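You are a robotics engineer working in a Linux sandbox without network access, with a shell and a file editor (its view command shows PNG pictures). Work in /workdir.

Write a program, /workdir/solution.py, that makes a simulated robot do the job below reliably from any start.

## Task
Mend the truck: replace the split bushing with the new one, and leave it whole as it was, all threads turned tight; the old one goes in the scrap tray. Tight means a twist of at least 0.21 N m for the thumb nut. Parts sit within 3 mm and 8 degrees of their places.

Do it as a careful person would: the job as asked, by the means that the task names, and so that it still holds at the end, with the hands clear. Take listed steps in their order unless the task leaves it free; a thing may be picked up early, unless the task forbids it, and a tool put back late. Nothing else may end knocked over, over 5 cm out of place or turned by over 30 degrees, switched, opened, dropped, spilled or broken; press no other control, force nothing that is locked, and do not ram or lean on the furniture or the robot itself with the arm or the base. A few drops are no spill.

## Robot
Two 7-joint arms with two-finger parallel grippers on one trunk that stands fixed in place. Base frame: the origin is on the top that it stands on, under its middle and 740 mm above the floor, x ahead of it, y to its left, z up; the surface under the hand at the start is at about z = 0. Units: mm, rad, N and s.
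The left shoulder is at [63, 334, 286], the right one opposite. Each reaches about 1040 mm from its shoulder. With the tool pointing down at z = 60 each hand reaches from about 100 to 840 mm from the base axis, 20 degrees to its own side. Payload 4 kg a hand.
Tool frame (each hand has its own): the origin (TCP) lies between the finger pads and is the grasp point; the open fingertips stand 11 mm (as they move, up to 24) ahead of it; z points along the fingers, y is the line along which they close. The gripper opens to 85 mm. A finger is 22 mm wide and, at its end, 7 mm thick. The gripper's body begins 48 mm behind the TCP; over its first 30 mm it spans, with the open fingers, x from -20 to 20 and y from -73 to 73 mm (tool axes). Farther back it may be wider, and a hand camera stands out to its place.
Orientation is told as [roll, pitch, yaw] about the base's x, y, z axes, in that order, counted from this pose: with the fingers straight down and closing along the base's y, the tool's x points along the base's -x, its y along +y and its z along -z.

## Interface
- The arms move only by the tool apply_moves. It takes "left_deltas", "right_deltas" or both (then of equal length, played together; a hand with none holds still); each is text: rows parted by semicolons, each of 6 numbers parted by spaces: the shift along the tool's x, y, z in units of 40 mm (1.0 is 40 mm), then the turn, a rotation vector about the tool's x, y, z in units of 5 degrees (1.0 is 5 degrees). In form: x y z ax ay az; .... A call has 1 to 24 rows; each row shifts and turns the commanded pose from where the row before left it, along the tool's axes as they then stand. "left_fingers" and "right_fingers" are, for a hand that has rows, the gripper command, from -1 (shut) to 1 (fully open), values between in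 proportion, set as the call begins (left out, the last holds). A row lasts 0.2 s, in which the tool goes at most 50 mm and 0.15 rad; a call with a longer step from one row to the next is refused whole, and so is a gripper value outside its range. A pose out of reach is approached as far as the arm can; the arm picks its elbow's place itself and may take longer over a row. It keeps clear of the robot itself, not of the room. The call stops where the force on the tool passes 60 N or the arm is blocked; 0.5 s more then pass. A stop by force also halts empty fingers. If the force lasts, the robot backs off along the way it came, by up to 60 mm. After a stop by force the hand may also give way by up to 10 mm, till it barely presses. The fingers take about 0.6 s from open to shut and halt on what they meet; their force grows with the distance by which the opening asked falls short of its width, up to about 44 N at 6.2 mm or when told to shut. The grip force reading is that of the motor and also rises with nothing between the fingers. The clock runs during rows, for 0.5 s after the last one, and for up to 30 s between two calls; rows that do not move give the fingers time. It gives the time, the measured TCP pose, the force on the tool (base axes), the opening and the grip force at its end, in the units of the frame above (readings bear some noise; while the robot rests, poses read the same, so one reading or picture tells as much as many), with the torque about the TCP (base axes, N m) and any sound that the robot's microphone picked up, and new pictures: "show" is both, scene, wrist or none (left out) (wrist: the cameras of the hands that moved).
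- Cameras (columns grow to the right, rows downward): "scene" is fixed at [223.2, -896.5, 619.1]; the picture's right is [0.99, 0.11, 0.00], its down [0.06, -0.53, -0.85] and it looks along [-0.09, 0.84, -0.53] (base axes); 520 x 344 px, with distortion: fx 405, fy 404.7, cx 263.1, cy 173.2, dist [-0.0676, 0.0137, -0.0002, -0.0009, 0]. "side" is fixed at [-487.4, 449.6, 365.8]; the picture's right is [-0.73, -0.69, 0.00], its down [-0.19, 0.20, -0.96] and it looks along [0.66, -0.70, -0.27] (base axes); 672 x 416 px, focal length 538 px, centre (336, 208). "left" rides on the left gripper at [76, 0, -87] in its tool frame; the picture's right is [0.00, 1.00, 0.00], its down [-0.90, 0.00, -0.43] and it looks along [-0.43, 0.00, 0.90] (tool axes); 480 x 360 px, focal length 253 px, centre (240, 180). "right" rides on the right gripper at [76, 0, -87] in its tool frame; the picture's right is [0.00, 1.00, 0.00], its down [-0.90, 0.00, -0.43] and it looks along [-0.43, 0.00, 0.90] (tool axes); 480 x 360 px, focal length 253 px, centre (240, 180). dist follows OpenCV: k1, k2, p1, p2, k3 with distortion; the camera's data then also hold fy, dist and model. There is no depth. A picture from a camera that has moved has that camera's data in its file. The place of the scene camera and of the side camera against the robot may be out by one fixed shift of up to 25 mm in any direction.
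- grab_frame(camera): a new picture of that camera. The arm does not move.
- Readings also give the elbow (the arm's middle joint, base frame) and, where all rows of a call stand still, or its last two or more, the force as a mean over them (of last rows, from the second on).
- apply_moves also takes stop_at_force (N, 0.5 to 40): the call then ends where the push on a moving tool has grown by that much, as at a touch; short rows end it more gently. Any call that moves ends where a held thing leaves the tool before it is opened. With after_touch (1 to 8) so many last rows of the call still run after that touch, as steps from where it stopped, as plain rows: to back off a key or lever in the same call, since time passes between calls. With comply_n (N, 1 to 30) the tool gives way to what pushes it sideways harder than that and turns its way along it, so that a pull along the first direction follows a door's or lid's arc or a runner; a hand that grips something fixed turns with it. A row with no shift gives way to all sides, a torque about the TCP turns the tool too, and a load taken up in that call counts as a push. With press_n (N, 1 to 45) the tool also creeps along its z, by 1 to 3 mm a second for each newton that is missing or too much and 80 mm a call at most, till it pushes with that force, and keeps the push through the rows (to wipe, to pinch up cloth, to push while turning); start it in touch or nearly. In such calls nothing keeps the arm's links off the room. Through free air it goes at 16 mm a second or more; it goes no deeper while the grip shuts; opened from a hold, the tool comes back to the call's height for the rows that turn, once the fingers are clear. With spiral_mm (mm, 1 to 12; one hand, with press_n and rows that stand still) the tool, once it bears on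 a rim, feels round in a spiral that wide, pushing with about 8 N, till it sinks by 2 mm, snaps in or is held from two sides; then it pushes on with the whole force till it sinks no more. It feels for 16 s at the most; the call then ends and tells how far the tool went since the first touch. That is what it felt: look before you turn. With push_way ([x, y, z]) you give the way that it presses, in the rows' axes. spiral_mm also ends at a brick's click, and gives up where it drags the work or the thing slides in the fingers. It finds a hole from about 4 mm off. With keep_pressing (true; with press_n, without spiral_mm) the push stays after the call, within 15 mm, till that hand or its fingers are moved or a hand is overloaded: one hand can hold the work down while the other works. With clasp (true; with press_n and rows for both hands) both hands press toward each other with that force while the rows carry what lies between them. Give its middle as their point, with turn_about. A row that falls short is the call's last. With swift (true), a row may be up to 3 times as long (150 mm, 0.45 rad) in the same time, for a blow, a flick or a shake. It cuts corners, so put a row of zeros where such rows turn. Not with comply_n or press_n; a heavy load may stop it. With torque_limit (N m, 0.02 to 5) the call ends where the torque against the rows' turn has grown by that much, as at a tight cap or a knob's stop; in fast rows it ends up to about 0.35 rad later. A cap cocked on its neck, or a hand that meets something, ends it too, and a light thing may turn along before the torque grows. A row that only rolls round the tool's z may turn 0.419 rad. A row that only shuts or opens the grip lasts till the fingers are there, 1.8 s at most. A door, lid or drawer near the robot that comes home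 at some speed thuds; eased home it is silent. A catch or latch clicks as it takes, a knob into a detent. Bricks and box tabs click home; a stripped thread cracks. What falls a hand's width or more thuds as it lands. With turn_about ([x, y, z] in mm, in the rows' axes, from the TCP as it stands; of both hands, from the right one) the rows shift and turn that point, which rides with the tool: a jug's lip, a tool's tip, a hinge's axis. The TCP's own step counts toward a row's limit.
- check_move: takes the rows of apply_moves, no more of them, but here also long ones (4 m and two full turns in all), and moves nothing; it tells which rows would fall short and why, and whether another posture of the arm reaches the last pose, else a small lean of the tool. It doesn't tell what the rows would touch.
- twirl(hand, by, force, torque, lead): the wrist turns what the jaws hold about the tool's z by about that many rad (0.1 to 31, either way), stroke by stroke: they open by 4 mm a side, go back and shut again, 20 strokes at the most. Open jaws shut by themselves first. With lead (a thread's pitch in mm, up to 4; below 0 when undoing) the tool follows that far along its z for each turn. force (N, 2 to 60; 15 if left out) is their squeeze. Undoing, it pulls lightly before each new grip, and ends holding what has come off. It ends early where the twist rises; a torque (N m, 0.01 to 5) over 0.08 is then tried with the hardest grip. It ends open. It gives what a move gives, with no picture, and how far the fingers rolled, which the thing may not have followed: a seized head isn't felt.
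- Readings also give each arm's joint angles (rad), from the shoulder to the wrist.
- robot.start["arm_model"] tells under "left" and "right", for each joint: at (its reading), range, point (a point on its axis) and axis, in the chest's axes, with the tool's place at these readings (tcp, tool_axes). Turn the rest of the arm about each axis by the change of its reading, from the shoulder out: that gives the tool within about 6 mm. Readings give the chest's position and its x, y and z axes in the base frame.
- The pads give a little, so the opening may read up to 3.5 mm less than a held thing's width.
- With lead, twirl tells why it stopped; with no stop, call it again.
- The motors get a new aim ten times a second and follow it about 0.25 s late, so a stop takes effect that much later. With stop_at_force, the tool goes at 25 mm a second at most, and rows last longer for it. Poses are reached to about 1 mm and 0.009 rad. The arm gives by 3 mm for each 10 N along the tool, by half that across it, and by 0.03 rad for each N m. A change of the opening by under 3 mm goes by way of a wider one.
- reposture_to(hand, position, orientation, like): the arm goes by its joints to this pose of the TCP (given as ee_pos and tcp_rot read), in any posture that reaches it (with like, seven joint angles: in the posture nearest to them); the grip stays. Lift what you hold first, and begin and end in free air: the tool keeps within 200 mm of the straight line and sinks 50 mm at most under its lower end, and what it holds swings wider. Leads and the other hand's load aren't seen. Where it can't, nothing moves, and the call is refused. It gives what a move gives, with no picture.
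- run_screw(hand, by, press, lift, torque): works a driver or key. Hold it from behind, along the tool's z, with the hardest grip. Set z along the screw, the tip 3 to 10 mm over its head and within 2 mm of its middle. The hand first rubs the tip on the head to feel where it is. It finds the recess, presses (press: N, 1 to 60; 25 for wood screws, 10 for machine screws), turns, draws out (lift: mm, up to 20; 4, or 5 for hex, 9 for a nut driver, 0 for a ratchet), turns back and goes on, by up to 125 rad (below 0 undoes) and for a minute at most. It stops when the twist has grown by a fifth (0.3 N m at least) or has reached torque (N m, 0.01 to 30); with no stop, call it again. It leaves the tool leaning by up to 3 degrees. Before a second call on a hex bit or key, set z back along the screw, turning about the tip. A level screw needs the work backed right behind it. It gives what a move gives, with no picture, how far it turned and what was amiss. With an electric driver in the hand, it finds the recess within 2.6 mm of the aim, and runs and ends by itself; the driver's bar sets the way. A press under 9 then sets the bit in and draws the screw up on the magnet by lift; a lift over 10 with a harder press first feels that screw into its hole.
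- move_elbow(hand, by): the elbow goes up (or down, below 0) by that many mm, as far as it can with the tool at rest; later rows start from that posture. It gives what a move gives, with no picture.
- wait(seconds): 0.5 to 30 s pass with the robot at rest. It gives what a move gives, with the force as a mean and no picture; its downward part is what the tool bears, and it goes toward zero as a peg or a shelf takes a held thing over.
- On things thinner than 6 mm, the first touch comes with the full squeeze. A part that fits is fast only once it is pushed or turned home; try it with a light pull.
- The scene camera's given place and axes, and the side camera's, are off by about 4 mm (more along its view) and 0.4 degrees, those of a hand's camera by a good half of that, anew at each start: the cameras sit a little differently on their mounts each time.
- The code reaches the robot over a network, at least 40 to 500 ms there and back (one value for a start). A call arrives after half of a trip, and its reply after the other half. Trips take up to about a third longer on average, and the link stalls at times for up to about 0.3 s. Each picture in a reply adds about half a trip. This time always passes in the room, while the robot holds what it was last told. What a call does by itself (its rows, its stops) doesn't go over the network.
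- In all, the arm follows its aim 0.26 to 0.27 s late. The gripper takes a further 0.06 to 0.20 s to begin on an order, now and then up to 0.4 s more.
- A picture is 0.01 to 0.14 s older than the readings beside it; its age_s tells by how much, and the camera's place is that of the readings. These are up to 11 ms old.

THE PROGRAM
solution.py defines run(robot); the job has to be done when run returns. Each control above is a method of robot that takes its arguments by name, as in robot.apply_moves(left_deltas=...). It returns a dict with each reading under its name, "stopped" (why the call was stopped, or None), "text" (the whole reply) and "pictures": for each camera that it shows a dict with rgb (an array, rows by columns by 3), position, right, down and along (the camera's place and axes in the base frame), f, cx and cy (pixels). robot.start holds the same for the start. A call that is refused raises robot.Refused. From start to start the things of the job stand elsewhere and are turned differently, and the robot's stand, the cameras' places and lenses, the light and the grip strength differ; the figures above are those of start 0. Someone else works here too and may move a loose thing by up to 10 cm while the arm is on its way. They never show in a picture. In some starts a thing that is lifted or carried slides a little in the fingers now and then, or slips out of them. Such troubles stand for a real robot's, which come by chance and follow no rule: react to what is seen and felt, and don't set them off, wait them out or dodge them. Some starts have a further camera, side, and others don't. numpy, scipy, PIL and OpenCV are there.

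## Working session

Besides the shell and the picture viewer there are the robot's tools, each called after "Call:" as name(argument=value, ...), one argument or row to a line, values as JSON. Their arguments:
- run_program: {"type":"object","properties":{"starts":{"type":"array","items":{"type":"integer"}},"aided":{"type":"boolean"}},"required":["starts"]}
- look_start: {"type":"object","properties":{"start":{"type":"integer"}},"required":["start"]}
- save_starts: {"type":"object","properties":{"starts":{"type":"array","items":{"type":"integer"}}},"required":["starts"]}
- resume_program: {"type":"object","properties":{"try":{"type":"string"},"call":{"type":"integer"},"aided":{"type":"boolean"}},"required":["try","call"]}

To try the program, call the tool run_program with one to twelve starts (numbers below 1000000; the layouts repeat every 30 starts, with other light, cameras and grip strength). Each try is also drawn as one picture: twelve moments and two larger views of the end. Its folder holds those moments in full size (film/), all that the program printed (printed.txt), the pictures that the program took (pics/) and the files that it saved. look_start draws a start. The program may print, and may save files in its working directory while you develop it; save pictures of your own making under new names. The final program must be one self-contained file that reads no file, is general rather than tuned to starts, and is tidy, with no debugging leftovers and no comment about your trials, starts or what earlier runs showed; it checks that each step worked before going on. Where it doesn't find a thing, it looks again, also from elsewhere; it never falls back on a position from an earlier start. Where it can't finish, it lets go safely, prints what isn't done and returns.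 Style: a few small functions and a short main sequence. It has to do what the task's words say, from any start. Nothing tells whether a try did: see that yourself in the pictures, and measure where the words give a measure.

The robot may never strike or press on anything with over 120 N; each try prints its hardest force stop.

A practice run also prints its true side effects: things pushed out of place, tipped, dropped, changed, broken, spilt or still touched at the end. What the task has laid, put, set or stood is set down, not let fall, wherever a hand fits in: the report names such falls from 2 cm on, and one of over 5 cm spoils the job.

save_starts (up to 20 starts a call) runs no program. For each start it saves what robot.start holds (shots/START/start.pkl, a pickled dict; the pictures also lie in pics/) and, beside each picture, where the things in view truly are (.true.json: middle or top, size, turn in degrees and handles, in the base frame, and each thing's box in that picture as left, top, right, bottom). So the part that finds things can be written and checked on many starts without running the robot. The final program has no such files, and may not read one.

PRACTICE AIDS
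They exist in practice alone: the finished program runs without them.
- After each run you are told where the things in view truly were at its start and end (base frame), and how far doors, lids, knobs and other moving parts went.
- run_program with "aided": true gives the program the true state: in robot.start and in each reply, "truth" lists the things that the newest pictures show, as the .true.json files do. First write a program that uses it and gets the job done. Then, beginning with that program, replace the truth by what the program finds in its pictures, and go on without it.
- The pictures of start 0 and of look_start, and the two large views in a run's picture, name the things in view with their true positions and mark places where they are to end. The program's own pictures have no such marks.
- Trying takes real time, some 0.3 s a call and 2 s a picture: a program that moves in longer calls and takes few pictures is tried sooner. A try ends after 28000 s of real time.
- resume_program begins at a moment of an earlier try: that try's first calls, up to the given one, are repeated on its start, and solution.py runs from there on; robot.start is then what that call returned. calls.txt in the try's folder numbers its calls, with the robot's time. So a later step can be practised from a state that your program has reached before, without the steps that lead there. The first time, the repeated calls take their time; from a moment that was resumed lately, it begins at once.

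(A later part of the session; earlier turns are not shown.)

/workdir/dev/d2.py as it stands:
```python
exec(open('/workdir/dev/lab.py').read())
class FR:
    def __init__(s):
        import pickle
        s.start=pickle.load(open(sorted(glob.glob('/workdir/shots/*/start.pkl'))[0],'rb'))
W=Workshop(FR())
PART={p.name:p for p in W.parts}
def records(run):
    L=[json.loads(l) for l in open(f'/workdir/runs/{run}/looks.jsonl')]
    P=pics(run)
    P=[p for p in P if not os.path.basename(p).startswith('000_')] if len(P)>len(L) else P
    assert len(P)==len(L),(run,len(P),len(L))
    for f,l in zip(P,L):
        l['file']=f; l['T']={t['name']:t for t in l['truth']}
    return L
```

```bash
cd /workdir && cat src/6_job.py
```

```text
class Workshop:
    """The two arms, what they have seen, and the ways of moving among the things."""

    def __init__(self, robot):
        self.robot, self.bench = robot, Bench()
        self.arms = [Arm(robot, "left"), Arm(robot, "right")]
        self.arm, self.helper = self.arms
        self.truck, self.tray, self.hanger = Truck(), Tray(), Hanger()
        along_axle = dict(pin_turns=(0, math.pi), pin_lean=11 * DEG)
        self.nut = Nut("thumb nut", "dull black", 79, 16, 29.4, (14.1, 9.0), sided=True, lift=7, pin_lean=0)
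        self.washer = Ring("thick washer", "steel", 73, 6, 26.7, (13.4, 12.0), lift=0.5, **along_axle)
        self.cone = Ring("cone bushing", "red", 61, 12, 24.3, (10.55, 12.2), sided=True, **along_axle)
        self.old = Ring("split bushing", "brown", 40, 15, 24.6, (12.55, 12.1))
        self.new = Ring("new bushing", "orange", 40, 15, 24.6, (12.55, 12.1))
        self.nut.stop = THREAD_TOP
        self.parts = [self.nut, self.washer, self.cone, self.hanger, self.old, self.new]
        self.reserved, self.tried, self.empty = np.zeros((0, 3)), [], []

    def other(self, arm):
        return self.arms[arm is self.arms[0]]

    def seat(self, part):
        return self.truck.pose @ frame(part.seat * UP)

    def on_pin(self, part):
        return norm((part.pose - self.truck.pose)[:2, 3]) < 6 and part.pose[2, 3] > part.seat - 6

    def under_hanger(self, part):
        along, across, height = carry(inv(self.truck.pose), part.pose[:3, 3])
        return self.on_pin(self.hanger) and -35 < along < 100 and 14 < abs(across) + abs(along) and abs(across) < 135 and height < 45

    def others(self, part):
        """Points on the other parts, but for the rings on the kingpin."""
        others = [other for other in self.parts if other is not part and other.pose is not None]
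        return np.concatenate([np.zeros((0, 3))] + [carry(other.pose, other.bulk) for other in others
                                                    if other is self.hanger or not self.on_pin(other)])

    def clash(self, arm, margin, part=None):
        """A measure of how deep the hand and its load reach into things at a pose."""
        things = np.maximum(self.bench.height, self.bench.heights_of(self.others(part or arm.load)))
        pin = np.zeros(3) if self.truck.pose is None else self.truck.pose[:3, 3]
        with_pin = np.maximum(things, self.bench.heights_of(pin + self.nut.bulk + (PIN_TOP - self.nut.height) * UP))
        hull = np.r_[HAND, carry(arm.held, arm.load.bulk)] if arm.load else HAND

        def depth(pose):
            points = carry(pose, hull)
            heights = with_pin if margin or norm((pose[:3, 3] - pin)[:2]) > 70 else things
            return np.clip(heights[self.bench.cells(points)] + margin - points[:, 2], 0, 40).sum()
        return depth

    def routes(self, arm, target):
        """Ways across to above the target, the lowest first: direct, or with the arm drawn in while it swings."""
        lowest = max(arm.aim[2, 3], target[2, 3])
        heights = np.arange(lowest, max(lowest, 320) + 30, 30)
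        for z in heights:
            yield [arm.raised(end, z) for end in (arm.aim, target)]
        for radius, z in itertools.product((450, 320), heights[::-2][::-1]):
            ends = [arm.raised(end, z) for end in (arm.aim, target)]
            bends = [at_height(arm.from_polar(np.r_[min(polar[0], radius), polar[1:]]), z) for polar in map(arm.polar, ends)]
            if all(map(arm.reaches, bends)):
                yield [ends[0], *bends, ends[1]]

    def route(self, arm, target):
        """Waypoints to the target, by the first way that is free or else the least obstructed one, and its cost."""
        if alike(arm.aim, target, 25, 10 * DEG):
            return [target], 0.0
        depth, rated = self.clash(arm, 25), []
        for route in self.routes(arm, target):
            clash = max(depth(pose) for leg in zip(route, route[1:]) for pose in arm.path(*leg, 30))
            rated.append((route + [target], clash + 0.2 * route[0][2, 3] + 10 * len(route)))
            if not clash:
                return rated[-1]
        return min(rated, key=lambda pair: pair[1])

    def travel(self, arm, target):
        for waypoint in self.route(arm, target)[0][:-1]:
            arm.go(waypoint, within=8)
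            arm.settle()
        if self.clash(arm, 0)(target) and arm.feel(target, 8, 6):
            arm.move(shifted(arm.aim, 30 * UP))
            raise Trouble(f"something is in the {arm.side} hand's way")
        arm.go(target)

    def choose(self, arm, options, part=None):
        """Of the options (cost, hover pose, final pose, ...) the best whose way the arm can follow, without its cost."""
        depth, other = self.clash(arm, 0, part), self.other(arm)

        def rating(option):
            cost, hover, final = option[:3]
            return (cost + depth(hover) + 0.5 * depth(final) + 4 * abs(arm.polar(hover)[3] - arm.polar(arm.aim)[3])
                    + 300 * sum(alike(final, tried, 30, 40 * DEG) for tried in self.tried))

        feasible = (option for option in options if arm.reaches(option[1]) and arm.reaches(option[2])
                    and not other.crowds(option[1]) and depth(option[1]) < 400)
        ranked = sorted(itertools.islice(feasible, 400), key=rating)
        for first in range(0, min(len(ranked), 120), 30):
            routed = [(option, *self.route(arm, option[1])) for option in ranked[first:first + 30]]
            for option, route, cost in sorted(routed, key=lambda entry: rating(entry[0]) + entry[2]):
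                if arm.can_follow(route + [option[2]], other):
                    log(f"       chosen, cost {rating(option):.0f}, clash {depth(option[1]):.0f} {depth(option[2]):.0f} top {route[0][2, 3]:.0f} legs {len(route)} way {cost - 0.2 * route[0][2, 3] - 10 * (len(route) - 1):.0f}")  #DEBUG
                    return option[1:]
        return None

    def approach(self, arm, options):
        """Takes the hand to the best option's hover pose, and gives its final pose."""
        choice = self.choose(arm, options)
        if choice is None:
            raise Trouble(f"the {arm.side} hand finds no way to its aim")
        self.travel(arm, choice[0])
        return choice[1]

    def make_way_for(self, arm):
        other = self.other(arm)
        rest = other.tucked
        if self.truck.pose is not None:
            rest = max(rest, other.home, key=lambda pose: norm((pose - self.truck.pose)[:2, 3]))
        if not alike(other.pose, rest, 20, 10 * DEG):
            self.travel(other, rest)

    def orbit(self, arm, place, z, rolls=(45, 135, 225, 315)):
        """Views from above a place, to all sides."""
        polar = arm.polar(frame((*place[:2], z), DOWN))
        polar[0] = np.clip(polar[0], 200, 600)
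        if abs(arm.polar(arm.aim)[3] - rolls[0] * DEG) > math.pi * 0.75:
            rolls = rolls[::-1]
        for roll in rolls:
            pose = arm.from_polar(np.r_[polar[:3], roll * DEG, 0, 0, 0])
            if (z > 300 or not self.clash(arm, 10)(pose)) and arm.can_follow(self.route(arm, pose)[0], self.other(arm)):
                self.travel(arm, pose)
                yield arm.look()

    def sight(self, thing, views):
        """Notes where the thing is, if the views show it apart from the other parts and, above all, on bare table."""
        views, parts = list(views), [part for part in self.parts if part.pose is not None]
        taken = [part.pose for part in parts if part is not thing and not self.on_pin(part)] + self.empty

        def doubt(pose):
            cell = self.bench.cells(pose[:, 3])
            if thing not in self.parts:
                return 0.0
            if norm((pose - self.truck.pose)[:2, 3]) < 14:
                return float(pose[2, 3] < thing.seat - 6)
            if self.bench.inland[cell] == 0 or any(norm((pose - other)[:3, 3] * (1, 1, 0.5)) < 14 for other in taken):
                return 1.0
            return 0.0 if self.bench.bare[cell] or thing in (self.old, self.new, self.hanger) else 0.1 / min(len(views), 2)
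        return thing.spot(views, doubt)

    def search(self, thing):
        """Looks for the thing where it last was, round the truck and all over the table; a ring also from near."""
        known = [other.pose[:3, 3] for other in (thing, self.truck) if other.pose is not None]
        rounds = [(self.arm, place, z) for place in known for z in (170, 330)]
        for place in sorted(self.bench.viewpoints(), key=lambda place: norm(place - known[0]) if known else 0):
            rounds.append((min(self.arms, key=lambda arm: norm(place - arm.shoulder)), place, 330))
        for arm, place, z in rounds:
            self.make_way_for(arm)
            if self.sight(thing, self.orbit(arm, place, z)):
                doubtful = isinstance(thing, Ring) and arm is self.arm and norm(thing.eye - thing.pose[:3, 3]) > 330
                close = list(self.orbit(arm, thing.pose[:3, 3], 170)) if doubtful else []
                if len(close) < 2 or self.sight(thing, close):
                    return
                self.empty.append(thing.pose)
        raise Lost(f"the {thing.name} is nowhere to be seen")

    def survey(self):
        """Looks over the table, picks the arm that works, and measures the truck and that arm's camera."""
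        views = [View(self.robot.start["pictures"][arm.side], STILL) for arm in self.arms]
        for arm, wrist, yaw in zip(self.arms, ((380, 20, 650), (420, -440, 650)), (0.0, 0.35)):
            arm.go(arm.home)
            for lean in (5 * DEG, 28 * DEG):
                arm.go(frame(wrist, attitude(yaw, lean)) @ frame(WRIST * UP), within=8)
                views.append(arm.look())
        for view in views:
            self.bench.add(view)
        if not self.sight(self.truck, views[2:]):
            self.search(self.truck)
        pin = self.truck.pose[:3, 3]
        self.arm, self.helper = sorted(self.arms, key=lambda arm: abs(norm((pin - arm.shoulder)[:2]) - 440)
                                       + 1000 * (not arm.reaches(arm.upright(pin + 115 * UP, math.pi))))
        self.make_way_for(self.arm)
        close = list(self.orbit(self.arm, pin, 325))
        for view in close:
            self.bench.add(view)
        self.sight(self.truck, close)
        self.measure_truck(close)
        self.bench.lower(self.truck.pose, (-55, -135), (105, 135), 30)
        close += self.orbit(self.arm, self.truck.pose[:3, 3], 160)
        self.measure_truck(close)
        for thing in (self.new, self.tray):
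            if not self.sight(thing, views[2:] + close):
                self.search(thing)
        if self.bench.height[self.bench.cells(carry(self.new.pose, 4 * self.new.bulk))].max() > 60:
            for view in self.orbit(self.arm, self.new.pose[:3, 3], 325):
                self.bench.add(view)
        self.bench.lower(self.truck.pose, (-55, -135), (105, 135), 30)
        self.reserved = carry(self.free_spot(self.arm, self.hanger, Hanger.held)[1] @ Hanger.held, Hanger.bulk)
        cv2.imwrite("bench.png", cv2.resize(np.c_[self.bench.height * 0.9, self.bench.bare * 255.0][::-1, ::-1].astype(np.uint8), None, fx=3, fy=3, interpolation=0))  #DEBUG

    def measure_truck(self, views):
        truck, axle = self.truck, frame(AXLE[0] * X)
        guesses = [truck.pose, spun(truck.pose @ axle, math.pi) @ inv(axle)]
        pose = best_fit(views, truck.shape, guesses, truck.leeway, FAR)[0]
        truck.pose, support, error = fit(views, truck.shape, pose, truck.leeway, (2, 2, 3.5, 0.004, 0.004, 0.004), (6, 6) + NEAR)
        log("       truck", show(truck.pose), support, error[:3], error[3:] / DEG)  #DEBUG
        if support < 0.45 or len(views) < 4:
            raise Trouble("the truck does not look as it should")
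        self.arm.camera_error = self.arm.camera_error + error
        for view in views:
            view.pose = view.pose @ step_of(error)
        for part in self.parts[:-1]:
            part.pose = self.seat(part)
        self.nut.pin_turns = [yaw_and_tilt(inv(truck.pose[:3, :3]) @ self.arm.upright(truck.pose[:3, 3], WOUND)[:3, :3])[0]]

    def free_spot(self, arm, part, held):
        """Hover and final pose for setting the part down on bare table near the truck."""
        taken = np.r_[self.others(part), self.reserved[:0 if part is self.hanger else None]]
        free = self.bench.bare & (self.bench.heights_of(taken) == 0)
        room = ndimage.distance_transform_edt(free) * Bench.CELL
        places = np.insert(Bench.CELLS[::2, ::2][room[::2, ::2] > part.room], 2, 0, axis=1)
        if part is not self.hanger:
            places = np.array([place for place in places if self.arm.reaches(self.arm.upright(place + 25 * UP, math.pi))]).reshape(-1, 3)
        spokes = carry(inv(self.truck.pose), places)
        beyond = (part is not self.hanger) & (spokes[:, 0] + 75 > 0.5 * abs(spokes[:, 1]))
        options = []
        for yaw in Ring.turns:
            pose = spun(np.eye(4), yaw) @ part.lying
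            least = room[self.bench.cells(places[:, None] + carry(pose, part.bulk))].min(1)
            costs = (0.2 * norm(spokes, axis=1) + 25 * beyond + np.maximum(part.room + 30 - least, 0)
                     + 0.3 * np.maximum(160 - self.bench.inland[self.bench.cells(places)], 0))
            options += [(cost, place, pose) for cost, place in zip(costs[least > part.room], places[least > part.room])]
        finals = ((cost, shifted(pose, place) @ inv(held)) for cost, place, pose in sorted(options, key=lambda option: option[0]))
        choice = self.choose(arm, ((cost, shifted(final, 35 * UP), final) for cost, final in finals), part)
        if choice is None:
            raise Trouble(f"there is no room for the {part.name}")
        return choice


class Mechanic(Workshop):
    """The steps of the job."""

    def grips(self, arm, part):
        """Options for gripping the part where it is, each with its pose in the hand and whether it fits the kingpin so."""
        depth, on_pin = self.clash(arm, 0, part), self.on_pin(part)
        ready = arm is self.arm and (on_pin or not (part.tumbles or part.perched))
        for lean, turns, held in part.grips():
            at_pin = [self.seat(part) @ spin @ inv(held) for spin in spins(part.pin_turns)]
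            costs = [0.5 * depth(pose) for pose in at_pin if ready and abs(lean) <= part.pin_lean and arm.reaches(pose)]
            for spin in spins(part.pin_turns) * bool(costs) if on_pin else turns:
                final = part.pose @ spin @ inv(held)
                cost = 5 * (lean < 0) + min(costs, default=100) + 2 * norm(yaw_and_tilt(final[:3, :3])[1]) / DEG
                yield cost, part.clear(final, 60), final, held, bool(costs)

    def hover_over(self, arm, part):
        """Brings the open hand over the part as it lies now; gives the grip and the rest of its option, or None."""
        for _ in range(5):
            self.make_way_for(arm)
            choice = self.choose(arm, self.grips(arm, part), part)
            if choice is None:
                return None
            hover, grip, *rest = choice
            self.tried.append(grip)
            self.travel(arm, hover)
            arm.fingers(part.opening)
            if self.on_pin(part) and part is not self.hanger:
                return grip, *rest
            before = part.pose
            if not self.sight(part, [arm.look()]):
                self.search(part)
            elif alike(before, part.pose, 18, 12 * DEG):
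                return part.pose @ inv(before) @ grip, *rest
        raise Trouble(f"the {part.name} does not stay where it was seen")

    def sound(self, arm, ring, grip):
        """Touches what the ring rests on with the open fingertips, and corrects the grip by that."""
        before, ground = ring.pose, grip[2, 3] - carry(grip, [(-11, 0, 22.4), (11, 0, 22.4)])[:, 2].min()
        arm.go(ring.clear(grip, 34), 15)
        arm.slide(ground - 4 - arm.aim[2, 3], 4, 4)
        log(f"       level {ring.level:.1f} -> {arm.position[2] - ground:.1f}")  #DEBUG
        if arm.position[2] - ground > max(ring.level, 0) + 5:
            arm.release(ring)
            raise Trouble(f"something beside the {ring.name} is in the fingers' way")
        ring.bring_to(arm.position[2] - ground)
        return ring.pose @ inv(before) @ grip

    def pick(self, arm, part, grip, held):
        """Goes down from above the part, grips it and lifts it clear."""
        if self.on_pin(part) or part.perched or part is self.hanger:
            arm.go(part.clear(grip, 34), 15, within=1.2)
        else:
            grip = self.sound(arm, part, grip)
            arm.go(part.clear(grip, 6), 4, within=1.0)
        if arm.feel(grip, 5) and arm.feel(grip, 5) and not alike(arm.pose, grip, 3, 5 * DEG):
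            arm.release(part)
            raise Trouble(f"the fingers do not get down to the {part.name}")
        if not arm.shut_on(part):
            self.miss(arm, part)
        arm.load, arm.held = part, shifted(held, row_between(arm.pose, grip)[:3] * (1, 0, 1))
        if not arm.slide(PIN_TOP + 12 - part.seat if self.on_pin(part) else 25, 12, 5):
            arm.release(part)
            raise Trouble(f"the {part.name} does not come free")

    def miss(self, arm, part):
        arm.release(part)
        part.pose = frame(part.pose[:3, 3] * (1, 1, 0))
        raise Trouble(f"the fingers have missed the {part.name}")

    def take(self, part):
        """Gets the part into the working hand; one that has tumbled or lies out of its way is first laid right."""
        if part is self.nut and self.on_pin(part):
            return self.unscrew()
        for _ in range(5):
            for arm in (self.arm, self.helper):
                if choice := self.hover_over(arm, part):
                    break
            else:
                break
            grip, held, fits_pin = choice
            self.pick(arm, part, grip, held)
            if fits_pin:
                return
            self.park(part, arm)
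        raise Trouble(f"no hand gets at the {part.name}")

    def locate(self, part):
        """Finds a part anew; one that was let go over the kingpin and shows nowhere near is felt for there."""
        if not self.on_pin(part):
            self.search(part)
        elif not self.sight(part, self.orbit(self.arm, part.pose[:3, 3], 170)):
            part.pose = at_height(part.pose, min(part.pose[2, 3], part.stop))
        if self.on_pin(part):
            part.pose = at_height(self.seat(part), np.clip(part.pose[2, 3], part.seat, PIN_TOP))

    def transfer(self, part, put):
        """Takes the part and puts it away, anew after each trouble; one that may be under the hanger is only dug out."""
        self.tried, self.empty = [], []
        for attempt in range(10):
            try:
                if self.helper.load:
                    self.park(part, self.helper)
                if not self.arm.load:
                    if attempt:
                        self.locate(part)
                    if part is self.old and self.tray.holds(part):
                        return
                    if part is not self.hanger and self.under_hanger(part):
                        raise Lost(f"the {part.name} lies under the hanger")
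                    self.take(part)
                return put(part)
            except Trouble as trouble:
                print(f"Trying again: {trouble}.")
            except Lost as lost:
                if self.arm.load or part is self.hanger or not self.on_pin(self.hanger):
                    raise
                print(f"Taking the hanger off: {lost}.")
                self.strip(but=part)
                return self.transfer(part, self.park)
        raise Failure(f"the {part.name} could not be put in its place")

    def strip(self, but=None):
        for part in (self.nut, self.washer, self.cone, self.hanger):
            if part is not but and self.on_pin(part):
                log("== take off", part.name)  #DEBUG
                self.transfer(part, self.park)

    def discard(self):
        self.transfer(self.old, self.scrap)

    def rebuild(self):
        for _ in range(16):
            missing = [part for part in (self.new, self.hanger, self.cone, self.washer, self.nut) if not self.on_pin(part)]
            if not missing:
                return
            log("== put on", missing[0].name)  #DEBUG
            self.transfer(missing[0], self.screw_on if missing[0] is self.nut else self.mount)
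        raise Failure("parts keep falling under the hanger")

    def set_down(self, arm, final, floor):
        """Lowers the load till it bears on the floor under the final pose, lets go, and sees where it lies."""
        part = arm.load
        self.tried.append(final)
        rest = final[2, 3] + floor - carry(final @ arm.held, part.bulk)[:, 2].min()
        arm.go(at_height(final, rest + 30), 15)
        if arm.slide(-38, 3, 4) or arm.position[2] > rest + 15:
            arm.go(shifted(final, 35 * UP), 15)
            raise Trouble(f"the {part.name} does not come to rest where it should")
        arm.release(part)
        if not self.sight(part, [arm.look()]):
            self.sight(part, self.orbit(arm, part.pose[:3, 3], 170))

    def gates(self, pose):
        """Rated poses level with this one over the kingpin: a ring is raised and lowered beside the truck, if it can be."""
        sides = [] if self.arm.load is self.hanger else [(-75, 0, 0), (-70, 45, 0), (-70, -45, 0)]
        return [(abs(side[1]), shifted(pose, self.truck.pose[:3, :3] @ side)) for side in sides] + [(250, pose)]

    def leave_pin(self):
        arm = self.arm
        if arm.load and arm.load_height() > PIN_TOP + 5 and norm((arm.pose @ arm.held - self.truck.pose)[:2, 3]) < 10:
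            arm.go((self.choose(arm, [(cost, gate, gate) for cost, gate in self.gates(arm.aim)]) or [arm.aim])[0])

    def park(self, part, arm=None):
        arm = arm or self.arm
        self.leave_pin()
        hover, final = self.free_spot(arm, part, arm.held)
        self.travel(arm, hover)
        self.set_down(arm, final, 0.0)

    def scrap(self, part):
        arm, grasp = self.arm, frame(-carry(self.arm.held, part.height / 2 * UP))
        self.leave_pin()
        for _ in range(3):
            middle = self.tray.pose[:3, 3]
            finals = [(abs(lean) + 5 * (lean < 0), frame(middle + 14 * UP, attitude(yaw, lean * DEG)) @ grasp)
                      for lean in range(-30, 31, 10) for yaw in np.arange(18) * 20 * DEG]
            final = self.approach(arm, [(cost, shifted(final, 70 * UP), final) for cost, final in finals])
            if not self.sight(self.tray, [arm.look()]):
                self.search(self.tray)
            elif norm(self.tray.pose[:3, 3] - middle) < 15:
                self.set_down(arm, shifted(final, self.tray.pose[:3, 3] - middle), self.tray.floor)
                break
        if arm.load or not self.tray.holds(part):
            raise Trouble(f"the {part.name} is not in the tray")

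    def find_pin(self, seat):
        """Pecks and wiggles round the kingpin's top with the held part; tells whether that has gone onto it."""
        arm = self.arm
        if not arm.slide(PIN_TOP + 3 - arm.load_height(), 5, 3):
            return False
        for i in range(12):
            arm.go(at_height(shifted(seat, math.sqrt(0.8 * i) * way(2.4 * i)), PIN_TOP + 3) @ inv(arm.held), 4, within=1.0)
            touched = arm.feel(shifted(arm.aim, -8 * UP), 4, step=1.2)
            if not touched or arm.load_height() < PIN_TOP - 3 or arm.load is not self.hanger and arm.wiggle(2, 3.5) > 1.8:
                return True
        return False

    def thread(self, part):
        """Feels the part down the kingpin; if it has slid in the fingers or sticks, it is laid down for a new grip."""
        arm = self.arm
        finals = [at_height(self.seat(part), part.stop) @ spin @ inv(arm.held) for spin in spins(part.pin_turns)]
        rise = (PIN_TOP + 14 - part.stop) * UP
        final = self.approach(arm, [(*gate, final) for final in finals for gate in self.gates(shifted(final, rise))])
        arm.go(shifted(final, rise))
        seat = final @ arm.held
        seen = part.in_hand(arm.look(), arm.pose @ arm.held)
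        if seen is not None:
            arm.held = inv(arm.pose) @ seen
            if self.find_pin(seat):
                for force in (4, 5, 7):
                    arm.slide(part.stop - 4 - arm.load_height(), force, 2)
                    if abs(arm.load_height() - part.stop) < 2.5:
                        return
            if not arm.slide(PIN_TOP + 14 - arm.load_height(), 12, 4):
                arm.release(part)
                raise Trouble(f"the {part.name} sticks on the kingpin")
        self.park(part)
        raise Trouble(f"the {part.name} " + ("has slid in the fingers" if seen is None else "does not go down the kingpin"))

    def mount(self, part):
        self.thread(part)
        self.arm.release(part)
        part.pose = self.seat(part)
        if part is self.hanger and not (self.sight(part, [self.arm.look()]) and alike(part.pose, self.seat(part), 3.5, 6.5 * DEG)):
            raise Trouble("the wheel hanger does not sit in its place")

    def regrip_nut(self, roll):
        """Opens the fingers, winds the wrist to this roll and grips the nut anew."""
        arm, nut = self.arm, self.nut
        arm.load = None
        arm.fingers(nut.opening)
        arm.roll(arm.polar(arm.aim)[3] - roll)
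        if abs(arm.joints[2]) > 1.4:
            arm.go(shifted(arm.aim, 60 * UP), 15)
            arm.settle()
            arm.go(shifted(arm.aim, -30 * UP), 15, within=1.5)
        arm.go(arm.upright(carry(nut.pose, nut.grip(0)[:3, 3]), roll), 6, within=1.0)
        if not arm.shut_on(nut):
            self.miss(arm, nut)

    def stroke(self, angle, **options):
        """Turns the gripped nut and follows it along the thread; tells whether the twist stopped that."""
        arm, nut = self.arm, self.nut
        height = np.clip(nut.pose[2, 3] - angle / TAU * PITCH, nut.seat, THREAD_TOP)
        if angle > 0:
            arm.move(shifted(arm.aim, -UP))
        nut.pose = at_height(self.seat(nut), height)
        return arm.roll(angle, **options)

    def unscrew(self):
        arm, nut = self.arm, self.nut
        self.travel(arm, arm.upright(self.truck.pose[:3, 3] + 155 * UP, UNWOUND))
        for _ in range(16):
            self.regrip_nut(UNWOUND)
            self.stroke(UNWOUND - WOUND)
            if nut.pose[2, 3] > THREAD_TOP - 1.5 and not arm.feel(shifted(arm.aim, 6 * UP), 5, step=1.5):
                arm.load, arm.held = nut, inv(nut.grip(0))
                return arm.go(shifted(arm.aim, 14 * UP), 5)
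        arm.release(nut)
        raise Trouble("the thumb nut does not come off")

    def screw_on(self, nut):
        arm = self.arm
        self.thread(nut)
        arm.load, nut.pose = None, at_height(self.seat(nut), THREAD_TOP)
        for _ in range(18):
            if self.stroke(WOUND - UNWOUND, torque_limit=0.15) and self.tighten():
                return arm.release(nut)
            self.regrip_nut(WOUND)
        arm.release(nut)
        raise Trouble("the thumb nut does not get tight")

    def tighten(self):
        arm = self.arm
        arm.read(self.robot.twirl(hand=arm.side, by=1.2, force=30, torque=TIGHT, lead=PITCH))
        arm.aim = arm.pose
        log_move(arm, 0)  #DEBUG
        return "rose to the torque" in str(arm.reply["stopped"])

    def inspect(self):
        """Measures the nut and the hanger on the finished truck."""
        views = list(self.orbit(self.arm, self.truck.pose[:3, 3], 155))
        for part, leeway in ((self.nut, (1, 1, 4, 0, 0, 0)), (self.hanger, (3, 3, 3, 0.03, 0.01, 0.1))):
            pose, support, _ = fit(views, part.shape, self.seat(part), leeway, reaches=(8, 8) + NEAR)
            log(f"       inspect {part.name} {support:.2f}", row_between(self.seat(part), pose))  #DEBUG
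            if not alike(pose, self.seat(part), 3, 8 * DEG):
                raise Failure(f"the {part.name} is not in its place")

    def withdraw(self):
        """Sets down whatever is still held and takes the hands clear."""
        for arm in self.arms:
            try:
                if arm.load:
                    self.park(arm.load, arm)
            except (Failure, self.robot.Refused):
                with contextlib.suppress(Trouble):
                    if arm.load:
                        arm.slide(10 - arm.position[2], 4, 4)
                        arm.release(arm.load)
            if arm.width < 33:
                arm.fingers(Ring.opening)
            arm.move(at_height(arm.aim, max(arm.position[2], 240)))


def run(robot):
    job = Mechanic(robot)
    steps = [("find the truck, the new bushing and the scrap tray", job.survey),
             ("take off the nut, the washer, the cone bushing and the hanger", job.strip),
             ("put the split bushing in the scrap tray", job.discard),
             ("mount the new bushing and the other parts, and tighten the nut", job.rebuild),
             ("check the finished truck", job.inspect)]
    try:
        while steps:
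            log("==", steps[0][0])  #DEBUG
            steps[0][1]()
            steps.pop(0)
    except (Failure, robot.Refused) as failure:
        print(f"Stopped: {failure}. Not done: {'; '.join(name for name, _ in steps)}.")
    job.withdraw()
```

```bash
cd /workdir && ls runs | tail -30; cat dev/ed.py; cat dev/log.sh; grep -l "finds no way" runs/025*/log.txt; cat dev/t16.py; cat dev/t11.py
```

```text
022_start60
022_start70
023_start72
023_start73
023_start74
023_start75
023_start76
023_start77
023_start78
023_start79
023_start80
023_start81
023_start83
023_start84
024_start60
024_start63
024_start65
024_start66
024_start72
024_start74
024_start78
024_start80
025_start60
025_start63
025_start65
025_start66
025_start72
025_start74
025_start78
025_start80
def sub(p, *pairs):
    p='/workdir/src/'+p; s=open(p).read()
    for a,b in pairs:
        assert s.count(a)==1,(p,a,s.count(a))
        s=s.replace(a,b)
    open(p,'w').write(s)
def cut(p, start, end, new):
    p='/workdir/src/'+p; s=open(p).read(); a=s.index(start); b=s.index(end,a) if end else len(s)
    open(p,'w').write(s[:a]+new+s[b:])
G,A,V,F,T,J='1_geo.py','2_arm.py','3_view.py','4_fit.py','5_things.py','6_job.py'
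#!/bin/bash
# short log of a run
f=/workdir/runs/$1/log.txt; [ -f $f ] || f=/workdir/runs/$1/printed.txt
cat $f | grep -v "stroke\|regrip_nut\|shut_on\|check \[\|WARN\|None\|fingers<\|release<" | sed -e 's/..stopped in row \([0-9]*\).*the force on the tool changed.*/touch\1/' -e 's/ Tz[-0-9.]* / /' -e 's/  */ /g' -e "s/'stops so far[^']*'//" -e 's/ sw[-0-9]* j\[[^]]*\]//' | cut -c1-200
runs/025_start80/log.txt
exec(open("/workdir/dev/t13.py").read().rsplit("\nif __name__",1)[0])
for run,name,c in (('025_start63','thumb nut',(129,-446,14)),('025_start66','cone bushing',(210,-480,11))):
    L,job,V=setup(run); part={p.name:p for p in job.parts}[name]
    job.arm,job.helper=job.arms[::-1]
    job.bench.lower(job.truck.pose,(-55,-135),(105,135),30)
    g=list(groups(L))[-1]; part.pose=frame((*c[:2],0))
    job.sight(part,[view(l['file'],np.array(l['err'])) for l in g]); print(name,carry(part.pose,6*UP),part.pose[:3,2])
    for arm in job.arms:
        d=job.clash(arm,0,part)
        for cost,hover,final,held,ok in job.grips(arm,part):
            p=arm.polar(final); print(arm.side,round(cost),'r',p[0].round(),'b',(p[1]/DEG).round(),'h',p[2].round(),'roll',(p[3]/DEG).round(),arm.reaches(hover),arm.reaches(final),round(d(hover)),round(d(final)))
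exec(open('/workdir/dev/d2.py').read())
def setup(run):
    L=records(run); job=Workshop(FR())
    V=[view(l['file'],np.array(L[12]['err']) if l['side']==L[12]['side'] else STILL) for l in L[:12]]
    for v in V[:8]: job.bench.add(v)
    job.sight(job.truck,V[4:8]); job.measure_truck(V[4:]); 
    return L,job,V
if __name__=='__main__':
    L,job,V=setup('021_start66')
    t0=time.time(); job.sight(job.new,V[2:]); print(time.time()-t0, L[0]['T']['new bushing'])
    for a in (12,16):
        job.nut.pose=frame((276,-361,0))
        t0=time.time(); job.sight(job.nut,[view(l['file'],np.array(l['err'])) for l in L[a:a+4]]); print(time.time()-t0,carry(job.nut.pose,8*UP),job.nut.pose[:3,2],L[a]['T']['thumb nut'],job.nut.perched,job.nut.level)
```

```bash
cd /workdir && grep -n -B14 -A6 "finds no way" runs/025_start80/log.txt | cut -c1-330 | head -90; sed -i 's/job=Workshop(FR())/job=Mechanic(FR())/' dev/t11.py; cat dev/d2.py; cat dev/t13.py | head -30
```

```text
805-1079.5 slide<sound          l  2 [ 240.2 -339.5   22.2] e[ 0.  -0.1  3.8] y-14.9 t0.2 F[ 0.1 -0.1  0.6] Tz0.03 w42.7 sw13 j[72, 70, -12, 39, 12, 72, 116]  ["stopped in row 2 (left hand): the force on the tool changed by as much as was asked; the commanded pose now lies on the row's line"]
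806-       level -0.1 -> -0.2
807-1080.9 pick<take            l  4 [ 239.9 -340.3   30.5] e[ 0.1 -0.1 -0.4] y-14.9 t0.2 F[-0.3  0.7 -0.2] Tz0.01 w41.8 sw13 j[72, 70, -12, 38, 12, 73, 116]  
808-1082.1 pick<take            l  3 [ 238.9 -340.    24.2] e[-0.9  0.2 -0.7] y-14.9 t0.2 F[-0.2  0.2 -0.1] Tz0.02 w41.8 sw15 j[72, 70, -12, 38, 12, 72, 116]  
809-1083.6 fingers<shut_on      l  1 [ 238.9 -340.2   24.6] e[-0.6 -0.  -0.1] y-14.9 t0.2 F[0.3 0.8 0.2] Tz0.0 w24.0 sw15 j[72, 70, -12, 38, 12, 72, 116]  
810-1085.6 slide<pick           l  7 [ 238.7 -340.4   49.8] e[-0.9 -0.5  0.1] y-14.9 t0.2 F[-0.3 -0.2  0.3] Tz0.01 w24.0 sw14 j[72, 69, -12, 37, 12, 75, 116] H[-0.4 -0.5 18.8]t1 
811-       check [ 141.  -149.7   85.8] [180.    0.   -0.1] left hand would fall short: row 3, 4, 5, 6, 7, 8, 9, 10, 11, 12, 13, 14 (row 3: the arm would meet the other arm; short by 18.0 mm and 0.0 rad; another posture 
812-       check [ 141.  -149.7   85.8] [180.    0.   -0.1] left hand would fall short: row 3, 4, 5, 6, 7, 8, 9, 10, 11, 12, 13, 14, 15 (row 3: the arm would meet the other arm; short by 18.0 mm and 0.0 rad; another post
813-       check [ 139.1 -149.7   85.8] [180.    0.  179.9] left hand would fall short: row 3, 4, 5, 6, 7, 8, 9, 10, 11, 12, 13, 14, 15 (row 3: the arm would meet the other arm; short by 18.0 mm and 0.0 rad; another post
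814-       check [ 139.1 -149.7   85.8] [180.    0.  179.9] left hand would fall short: row 3, 4, 5, 6, 7, 8, 9, 10, 11, 12, 13, 14, 15, 16, 17, 18, 19 (row 3: the arm would meet the other arm; short by 18.0 mm and 0.0 r
815-       check [ 141.  -149.7   85.8] [180.    0.   -0.1] left hand would fall short: row 3, 4, 5, 6, 7, 8, 9, 10, 11, 12, 13, 14, 15, 16, 17, 18, 19, 20 (row 3: the arm would meet the other arm; short by 18.0 mm and 0
816-       check [ 139.1 -149.7   85.8] [180.    0.  179.9] left hand would fall short: row 3, 4, 5, 6, 7, 8, 9, 10, 11, 12, 13, 14, 15, 16 (row 3: the arm would meet the other arm; short by 18.0 mm and 0.0 rad; another 
817-       check [ 139.1 -149.7   85.8] [180.    0.  179.9] left hand would fall short: row 3, 4, 5, 6, 7 (row 3: the arm would meet the other arm; short by 18.0 mm and 0.0 rad; another posture of the arm reaches the las
818-       check [ 141.  -149.7   85.8] [180.    0.   -0.1] left hand would fall short: row 3, 4, 5, 6, 7, 8, 9, 10, 11, 12, 13, 14 (row 3: the arm would meet the other arm; short by 18.0 mm and 0.0 rad; another posture 
819:!! Trying again: the left hand finds no way to its aim.
820-       check [ 141.  -149.7   85.8] [180.    0.   -0.1] left hand would fall short: row 3, 4, 5, 6, 7, 8, 9, 10, 11, 12, 13, 14 (row 3: the arm would meet the other arm; short by 18.0 mm and 0.0 rad; another posture 
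821-       check [ 141.  -149.7   85.8] [180.    0.   -0.1] left hand would fall short: row 3, 4, 5, 6, 7, 8, 9, 10, 11, 12, 13, 14, 15 (row 3: the arm would meet the other arm; short by 18.0 mm and 0.0 rad; another post
822-       check [ 139.1 -149.7   85.8] [180.    0.  179.9] left hand would fall short: row 3, 4, 5, 6, 7, 8, 9, 10, 11, 12, 13, 14, 15 (row 3: the arm would meet the other arm; short by 18.0 mm and 0.0 rad; another post
823-       check [ 139.1 -149.7   85.8] [180.    0.  179.9] left hand would fall short: row 3, 4, 5, 6, 7, 8, 9, 10, 11, 12, 13, 14, 15, 16, 17, 18, 19 (row 3: the arm would meet the other arm; short by 18.0 mm and 0.0 r
824-       check [ 141.  -149.7   85.8] [180.    0.   -0.1] left hand would fall short: row 3, 4, 5, 6, 7, 8, 9, 10, 11, 12, 13, 14, 15, 16, 17, 18, 19, 20 (row 3: the arm would meet the other arm; short by 18.0 mm and 0
825-       check [ 139.1 -149.7   85.8] [180.    0.  179.9] left hand would fall short: row 3, 4, 5, 6, 7, 8, 9, 10, 11, 12, 13, 14, 15, 16 (row 3: the arm would meet the other arm; short by 18.0 mm and 0.0 rad; another 
826-       check [ 139.1 -149.7   85.8] [180.    0.  179.9] left hand would fall short: row 3, 4, 5, 6, 7 (row 3: the arm would meet the other arm; short by 18.0 mm and 0.0 rad; another posture of the arm reaches the las
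827-       check [ 141.  -149.7   85.8] [180.    0.   -0.1] left hand would fall short: row 3, 4, 5, 6, 7, 8, 9, 10, 11, 12, 13, 14 (row 3: the arm would meet the other arm; short by 18.0 mm and 0.0 rad; another posture 
828:!! Trying again: the left hand finds no way to its aim.
829-       check [ 141.  -149.7   85.8] [180.    0.   -0.1] left hand would fall short: row 3, 4, 5, 6, 7, 8, 9, 10, 11, 12, 13, 14 (row 3: the arm would meet the other arm; short by 18.0 mm and 0.0 rad; another posture 
830-       check [ 141.  -149.7   85.8] [180.    0.   -0.1] left hand would fall short: row 3, 4, 5, 6, 7, 8, 9, 10, 11, 12, 13, 14, 15 (row 3: the arm would meet the other arm; short by 18.0 mm and 0.0 rad; another post
831-       check [ 139.1 -149.7   85.8] [180.    0.  179.9] left hand would fall short: row 3, 4, 5, 6, 7, 8, 9, 10, 11, 12, 13, 14, 15 (row 3: the arm would meet the other arm; short by 18.0 mm and 0.0 rad; another post
832-       check [ 139.1 -149.7   85.8] [180.    0.  179.9] left hand would fall short: row 3, 4, 5, 6, 7, 8, 9, 10, 11, 12, 13, 14, 15, 16, 17, 18, 19 (row 3: the arm would meet the other arm; short by 18.0 mm and 0.0 r
833-       check [ 141.  -149.7   85.8] [180.    0.   -0.1] left hand would fall short: row 3, 4, 5, 6, 7, 8, 9, 10, 11, 12, 13, 14, 15, 16, 17, 18, 19, 20 (row 3: the arm would meet the other arm; short by 18.0 mm and 0
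834-       check [ 139.1 -149.7   85.8] [180.    0.  179.9] left hand would fall short: row 3, 4, 5, 6, 7, 8, 9, 10, 11, 12, 13, 14, 15, 16 (row 3: the arm would meet the other arm; short by 18.0 mm and 0.0 rad; another 
835-       check [ 139.1 -149.7   85.8] [180.    0.  179.9] left hand would fall short: row 3, 4, 5, 6, 7 (row 3: the arm would meet the other arm; short by 18.0 mm and 0.0 rad; another posture of the arm reaches the las
836-       check [ 141.  -149.7   85.8] [180.    0.   -0.1] left hand would fall short: row 3, 4, 5, 6, 7, 8, 9, 10, 11, 12, 13, 14 (row 3: the arm would meet the other arm; short by 18.0 mm and 0.0 rad; another posture 
837:!! Trying again: the left hand finds no way to its aim.
838-       check [ 141.  -149.7   85.8] [180.    0.   -0.1] left hand would fall short: row 3, 4, 5, 6, 7, 8, 9, 10, 11, 12, 13, 14 (row 3: the arm would meet the other arm; short by 18.0 mm and 0.0 rad; another posture 
839-       check [ 141.  -149.7   85.8] [180.    0.   -0.1] left hand would fall short: row 3, 4, 5, 6, 7, 8, 9, 10, 11, 12, 13, 14, 15 (row 3: the arm would meet the other arm; short by 18.0 mm and 0.0 rad; another post
840-       check [ 139.1 -149.7   85.8] [180.    0.  179.9] left hand would fall short: row 3, 4, 5, 6, 7, 8, 9, 10, 11, 12, 13, 14, 15 (row 3: the arm would meet the other arm; short by 18.0 mm and 0.0 rad; another post
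841-       check [ 139.1 -149.7   85.8] [180.    0.  179.9] left hand would fall short: row 3, 4, 5, 6, 7, 8, 9, 10, 11, 12, 13, 14, 15, 16, 17, 18, 19 (row 3: the arm would meet the other arm; short by 18.0 mm and 0.0 r
842-       check [ 141.  -149.7   85.8] [180.    0.   -0.1] left hand would fall short: row 3, 4, 5, 6, 7, 8, 9, 10, 11, 12, 13, 14, 15, 16, 17, 18, 19, 20 (row 3: the arm would meet the other arm; short by 18.0 mm and 0
843-       check [ 139.1 -149.7   85.8] [180.    0.  179.9] left hand would fall short: row 3, 4, 5, 6, 7, 8, 9, 10, 11, 12, 13, 14, 15, 16 (row 3: the arm would meet the other arm; short by 18.0 mm and 0.0 rad; another 
844-       check [ 139.1 -149.7   85.8] [180.    0.  179.9] left hand would fall short: row 3, 4, 5, 6, 7 (row 3: the arm would meet the other arm; short by 18.0 mm and 0.0 rad; another posture of the arm reaches the las
845-       check [ 141.  -149.7   85.8] [180.    0.   -0.1] left hand would fall short: row 3, 4, 5, 6, 7, 8, 9, 10, 11, 12, 13, 14 (row 3: the arm would meet the other arm; short by 18.0 mm and 0.0 rad; another posture 
846:!! Trying again: the left hand finds no way to its aim.
847-       check [ 141.  -149.7   85.8] [180.    0.   -0.1] left hand would fall short: row 3, 4, 5, 6, 7, 8, 9, 10, 11, 12, 13, 14 (row 3: the arm would meet the other arm; short by 18.0 mm and 0.0 rad; another posture 
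848-       check [ 141.  -149.7   85.8] [180.    0.   -0.1] left hand would fall short: row 3, 4, 5, 6, 7, 8, 9, 10, 11, 12, 13, 14, 15 (row 3: the arm would meet the other arm; short by 18.0 mm and 0.0 rad; another post
849-       check [ 139.1 -149.7   85.8] [180.    0.  179.9] left hand would fall short: row 3, 4, 5, 6, 7, 8, 9, 10, 11, 12, 13, 14, 15 (row 3: the arm would meet the other arm; short by 18.0 mm and 0.0 rad; another post
850-       check [ 139.1 -149.7   85.8] [180.    0.  179.9] left hand would fall short: row 3, 4, 5, 6, 7, 8, 9, 10, 11, 12, 13, 14, 15, 16, 17, 18, 19 (row 3: the arm would meet the other arm; short by 18.0 mm and 0.0 r
851-       check [ 141.  -149.7   85.8] [180.    0.   -0.1] left hand would fall short: row 3, 4, 5, 6, 7, 8, 9, 10, 11, 12, 13, 14, 15, 16, 17, 18, 19, 20 (row 3: the arm would meet the other arm; short by 18.0 mm and 0
852-       check [ 139.1 -149.7   85.8] [180.    0.  179.9] left hand would fall short: row 3, 4, 5, 6, 7, 8, 9, 10, 11, 12, 13, 14, 15, 16 (row 3: the arm would meet the other arm; short by 18.0 mm and 0.0 rad; another 
853-       check [ 139.1 -149.7   85.8] [180.    0.  179.9] left hand would fall short: row 3, 4, 5, 6, 7 (row 3: the arm would meet the other arm; short by 18.0 mm and 0.0 rad; another posture of the arm reaches the las
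854-       check [ 141.  -149.7   85.8] [180.    0.   -0.1] left hand would fall short: row 3, 4, 5, 6, 7, 8, 9, 10, 11, 12, 13, 14 (row 3: the arm would meet the other arm; short by 18.0 mm and 0.0 rad; another posture 
855:!! Trying again: the left hand finds no way to its aim.
856-       check [ 141.  -149.7   85.8] [180.    0.   -0.1] left hand would fall short: row 3, 4, 5, 6, 7, 8, 9, 10, 11, 12, 13, 14 (row 3: the arm would meet the other arm; short by 18.0 mm and 0.0 rad; another posture 
857-       check [ 141.  -149.7   85.8] [180.    0.   -0.1] left hand would fall short: row 3, 4, 5, 6, 7, 8, 9, 10, 11, 12, 13, 14, 15 (row 3: the arm would meet the other arm; short by 18.0 mm and 0.0 rad; another post
858-       check [ 139.1 -149.7   85.8] [180.    0.  179.9] left hand would fall short: row 3, 4, 5, 6, 7, 8, 9, 10, 11, 12, 13, 14, 15 (row 3: the arm would meet the other arm; short by 18.0 mm and 0.0 rad; another post
859-       check [ 139.1 -149.7   85.8] [180.    0.  179.9] left hand would fall short: row 3, 4, 5, 6, 7, 8, 9, 10, 11, 12, 13, 14, 15, 16, 17, 18, 19 (row 3: the arm would meet the other arm; short by 18.0 mm and 0.0 r
860-       check [ 141.  -149.7   85.8] [180.    0.   -0.1] left hand would fall short: row 3, 4, 5, 6, 7, 8, 9, 10, 11, 12, 13, 14, 15, 16, 17, 18, 19, 20 (row 3: the arm would meet the other arm; short by 18.0 mm and 0
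861-       check [ 139.1 -149.7   85.8] [180.    0.  179.9] left hand would fall short: row 3, 4, 5, 6, 7, 8, 9, 10, 11, 12, 13, 14, 15, 16 (row 3: the arm would meet the other arm; short by 18.0 mm and 0.0 rad; another 
862-       check [ 139.1 -149.7   85.8] [180.    0.  179.9] left hand would fall short: row 3, 4, 5, 6, 7 (row 3: the arm would meet the other arm; short by 18.0 mm and 0.0 rad; another posture of the arm reaches the las
863-       check [ 141.  -149.7   85.8] [180.    0.   -0.1] left hand would fall short: row 3, 4, 5, 6, 7, 8, 9, 10, 11, 12, 13, 14 (row 3: the arm would meet the other arm; short by 18.0 mm and 0.0 rad; another posture 
864:!! Trying again: the left hand finds no way to its aim.
865-       check [ 141.  -149.7   85.8] [180.    0.   -0.1] left hand would fall short: row 3, 4, 5, 6, 7, 8, 9, 10, 11, 12, 13, 14 (row 3: the arm would meet the other arm; short by 18.0 mm and 0.0 rad; another posture 
866-       check [ 141.  -149.7   85.8] [180.    0.   -0.1] left hand would fall short: row 3, 4, 5, 6, 7, 8, 9, 10, 11, 12, 13, 14, 15 (row 3: the arm would meet the other arm; short by 18.0 mm and 0.0 rad; another post
867-       check [ 139.1 -149.7   85.8] [180.    0.  179.9] left hand would fall short: row 3, 4, 5, 6, 7, 8, 9, 10, 11, 12, 13, 14, 15 (row 3: the arm would meet the other arm; short by 18.0 mm and 0.0 rad; another post
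868-       check [ 139.1 -149.7   85.8] [180.    0.  179.9] left hand would fall short: row 3, 4, 5, 6, 7, 8, 9, 10, 11, 12, 13, 14, 15, 16, 17, 18, 19 (row 3: the arm would meet the other arm; short by 18.0 mm and 0.0 r
869-       check [ 141.  -149.7   85.8] [180.    0.   -0.1] left hand would fall short: row 3, 4, 5, 6, 7, 8, 9, 10, 11, 12, 13, 14, 15, 16, 17, 18, 19, 20 (row 3: the arm would meet the other arm; short by 18.0 mm and 0
870-       check [ 139.1 -149.7   85.8] [180.    0.  179.9] left hand would fall short: row 3, 4, 5, 6, 7, 8, 9, 10, 11, 12, 13, 14, 15, 16 (row 3: the arm would meet the other arm; short by 18.0 mm and 0.0 rad; another 
871-       check [ 139.1 -149.7   85.8] [180.    0.  179.9] left hand would fall short: row 3, 4, 5, 6, 7 (row 3: the arm would meet the other arm; short by 18.0 mm and 0.0 rad; another posture of the arm reaches the las
872-       check [ 141.  -149.7   85.8] [180.    0.   -0.1] left hand would fall short: row 3, 4, 5, 6, 7, 8, 9, 10, 11, 12, 13, 14 (row 3: the arm would meet the other arm; short by 18.0 mm and 0.0 rad; another posture 
873:!! Trying again: the left hand finds no way to its aim.
874-       check [ 141.  -149.7   85.8] [180.    0.   -0.1] left hand would fall short: row 3, 4, 5, 6, 7, 8, 9, 10, 11, 12, 13, 14 (row 3: the arm would meet the other arm; short by 18.0 mm and 0.0 rad; another posture 
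875-       check [ 141.  -149.7   85.8] [180.    0.   -0.1] left hand would fall short: row 3, 4, 5, 6, 7, 8, 9, 10, 11, 12, 13, 14, 15 (row 3: the arm would meet the other arm; short by 18.0 mm and 0.0 rad; another post
876-       check [ 139.1 -149.7   85.8] [180.    0.  179.9] left hand would fall short: row 3, 4, 5, 6, 7, 8, 9, 10, 11, 12, 13, 14, 15 (row 3: the arm would meet the other arm; short by 18.0 mm and 0.0 rad; another post
877-       check [ 139.1 -149.7   85.8] [180.    0.  179.9] left hand would fall short: row 3, 4, 5, 6, 7, 8, 9, 10, 11, 12, 13, 14, 15, 16, 17, 18, 19 (row 3: the arm would meet the other arm; short by 18.0 mm and 0.0 r
878-       check [ 141.  -149.7   85.8] [180.    0.   -0.1] left hand would fall short: row 3, 4, 5, 6, 7, 8, 9, 10, 11, 12, 13, 14, 15, 16, 17, 18, 19, 20 (row 3: the arm would meet the other arm; short by 18.0 mm and 0
879-       check [ 139.1 -149.7   85.8] [180.    0.  179.9] left hand would fall short: row 3, 4, 5, 6, 7, 8, 9, 10, 11, 12, 13, 14, 15, 16 (row 3: the arm would meet the other arm; short by 18.0 mm and 0.0 rad; another 
880-       check [ 139.1 -149.7   85.8] [180.    0.  179.9] left hand would fall short: row 3, 4, 5, 6, 7 (row 3: the arm would meet the other arm; short by 18.0 mm and 0.0 rad; another posture of the arm reaches the las
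881-       check [ 141.  -149.7   85.8] [180.    0.   -0.1] left hand would fall short: row 3, 4, 5, 6, 7, 8, 9, 10, 11, 12, 13, 14 (row 3: the arm would meet the other arm; short by 18.0 mm and 0.0 rad; another posture 
882:!! Trying again: the left hand finds no way to its aim.
883-       check [ 141.  -149.7   85.8] [180.    0.   -0.1] left hand would fall short: row 3, 4, 5, 6, 7, 8, 9, 10, 11, 12, 13, 14 (row 3: the arm would meet the other arm; short by 18.0 mm and 0.0 rad; another posture 
884-       check [ 141.  -149.7   85.8] [180.    0.   -0.1] left hand would fall short: row 3, 4, 5, 6, 7, 8, 9, 10, 11, 12, 13, 14, 15 (row 3: the arm would meet the other arm; short by 18.0 mm and 0.0 rad; another post
885-       check [ 139.1 -149.7   85.8] [180.    0.  179.9] left hand would fall short: row 3, 4, 5, 6, 7, 8, 9, 10, 11, 12, 13, 14, 15 (row 3: the arm would meet the other arm; short by 18.0 mm and 0.0 rad; another post
886-       check [ 139.1 -149.7   85.8] [180.    0.  179.9] left hand would fall short: row 3, 4, 5, 6, 7, 8, 9, 10, 11, 12, 13, 14, 15, 16, 17, 18, 19 (row 3: the arm would meet the other arm; short by 18.0 mm and 0.0 r
887-       check [ 141.  -149.7   85.8] [180.    0.   -0.1] left hand would fall short: row 3, 4, 5, 6, 7, 8, 9, 10, 11, 12, 13, 14, 15, 16, 17, 18, 19, 20 (row 3: the arm would meet the other arm; short by 18.0 mm and 0
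888-       check [ 139.1 -149.7   85.8] [180.    0.  179.9] left hand would fall short: row 3, 4, 5, 6, 7, 8, 9, 10, 11, 12, 13, 14, 15, 16 (row 3: the arm would meet the other arm; short by 18.0 mm and 0.0 rad; another 
889-       check [ 139.1 -149.7   85.8] [180.    0.  179.9] left hand would fall short: row 3, 4, 5, 6, 7 (row 3: the arm would meet the other arm; short by 18.0 mm and 0.0 rad; another posture of the arm reaches the las
890-       check [ 141.  -149.7   85.8] [180.    0.   -0.1] left hand would fall short: row 3, 4, 5, 6, 7, 8, 9, 10, 11, 12, 13, 14 (row 3: the arm would meet the other arm; short by 18.0 mm and 0.0 rad; another posture 
891:!! Trying again: the left hand finds no way to its aim.
892-       check [ 141.  -149.7   85.8] [180.    0.   -0.1] left hand would fall short: row 3, 4, 5, 6, 7, 8, 9, 10, 11, 12, 13, 14 (row 3: the arm would meet the other arm; short by 18.0 mm and 0.0 rad; another posture 
893-       check [ 141.  -149.7   85.8] [180.    0.   -0.1] left hand would fall short: row 3, 4, 5, 6, 7, 8, 9, 10, 11, 12, 13, 14, 15 (row 3: the arm would meet the other arm; short by 18.0 mm and 0.0 rad; another post
894-       check [ 139.1 -149.7   85.8] [180.    0.  179.9] left hand would fall short: row 3, 4, 5, 6, 7, 8, 9, 10, 11, 12, 13, 14, 15 (row 3: the arm would meet the other arm; short by 18.0 mm and 0.0 rad; another post
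exec(open('/workdir/dev/lab.py').read())
class FR:
    def __init__(s):
        import pickle
        s.start=pickle.load(open(sorted(glob.glob('/workdir/shots/*/start.pkl'))[0],'rb'))
W=Workshop(FR())
PART={p.name:p for p in W.parts}
def records(run):
    L=[json.loads(l) for l in open(f'/workdir/runs/{run}/looks.jsonl')]
    P=pics(run)
    P=[p for p in P if not os.path.basename(p).startswith('000_')] if len(P)>len(L) else P
    assert len(P)==len(L),(run,len(P),len(L))
    for f,l in zip(P,L):
        l['file']=f; l['T']={t['name']:t for t in l['truth']}
    return L
exec(open('/workdir/dev/t11.py').read().split("if __name__")[0])
log=lambda *a:None
def groups(L,start=12):
    g=[]
    for l in L[start:]:
        if l['caller']=='orbit' and (not g or (len(g)<4 and norm(np.array(l['pose'])[:3,3]-np.array(g[0]['pose'])[:3,3])<8)): g.append(l)
        else:
            if len(g)>1: yield g
            g=[l] if l['caller']=='orbit' else []
    if len(g)>1: yield g
def evaluate(run,name,maxn=6):
    L,job,V=setup(run); part={p.name:p for p in job.parts}[name]; seen=set()
    for g in groups(L):
        T={}
        for l in g: T.update(l['T'])
        if name not in T: continue
        t=T[name]; P=np.array(g[0]['pose'])[:3,3]
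        if norm(np.array(t['centre'][:2])-job.truck.pose[:2,3])<5 : continue
        key=(tuple(np.round(np.array(t['centre'])/10)),round(P[2]/100),norm(P[:2]-t['centre'][:2])>40)
        if key in seen or len(seen)>=maxn: continue
        seen.add(key)
        for p in job.parts:
            if p.name in T and p is not part and p is not job.hanger: p.pose=frame(np.array(T[p.name]['centre'])-p.height/2*UP)
        part.pose=frame((P[0],P[1],0)); R=[]
        old=part.spot
        def spot(views,doubt):
            R.extend((s-doubt(p),p) for p,s,v in part.findings(views,doubt))
        part.spot=spot; t0=time.time()
        job.sight(part,[view(l['file'],np.array(l['err'])) for l in g]); del part.spot
        def kind(p):
```

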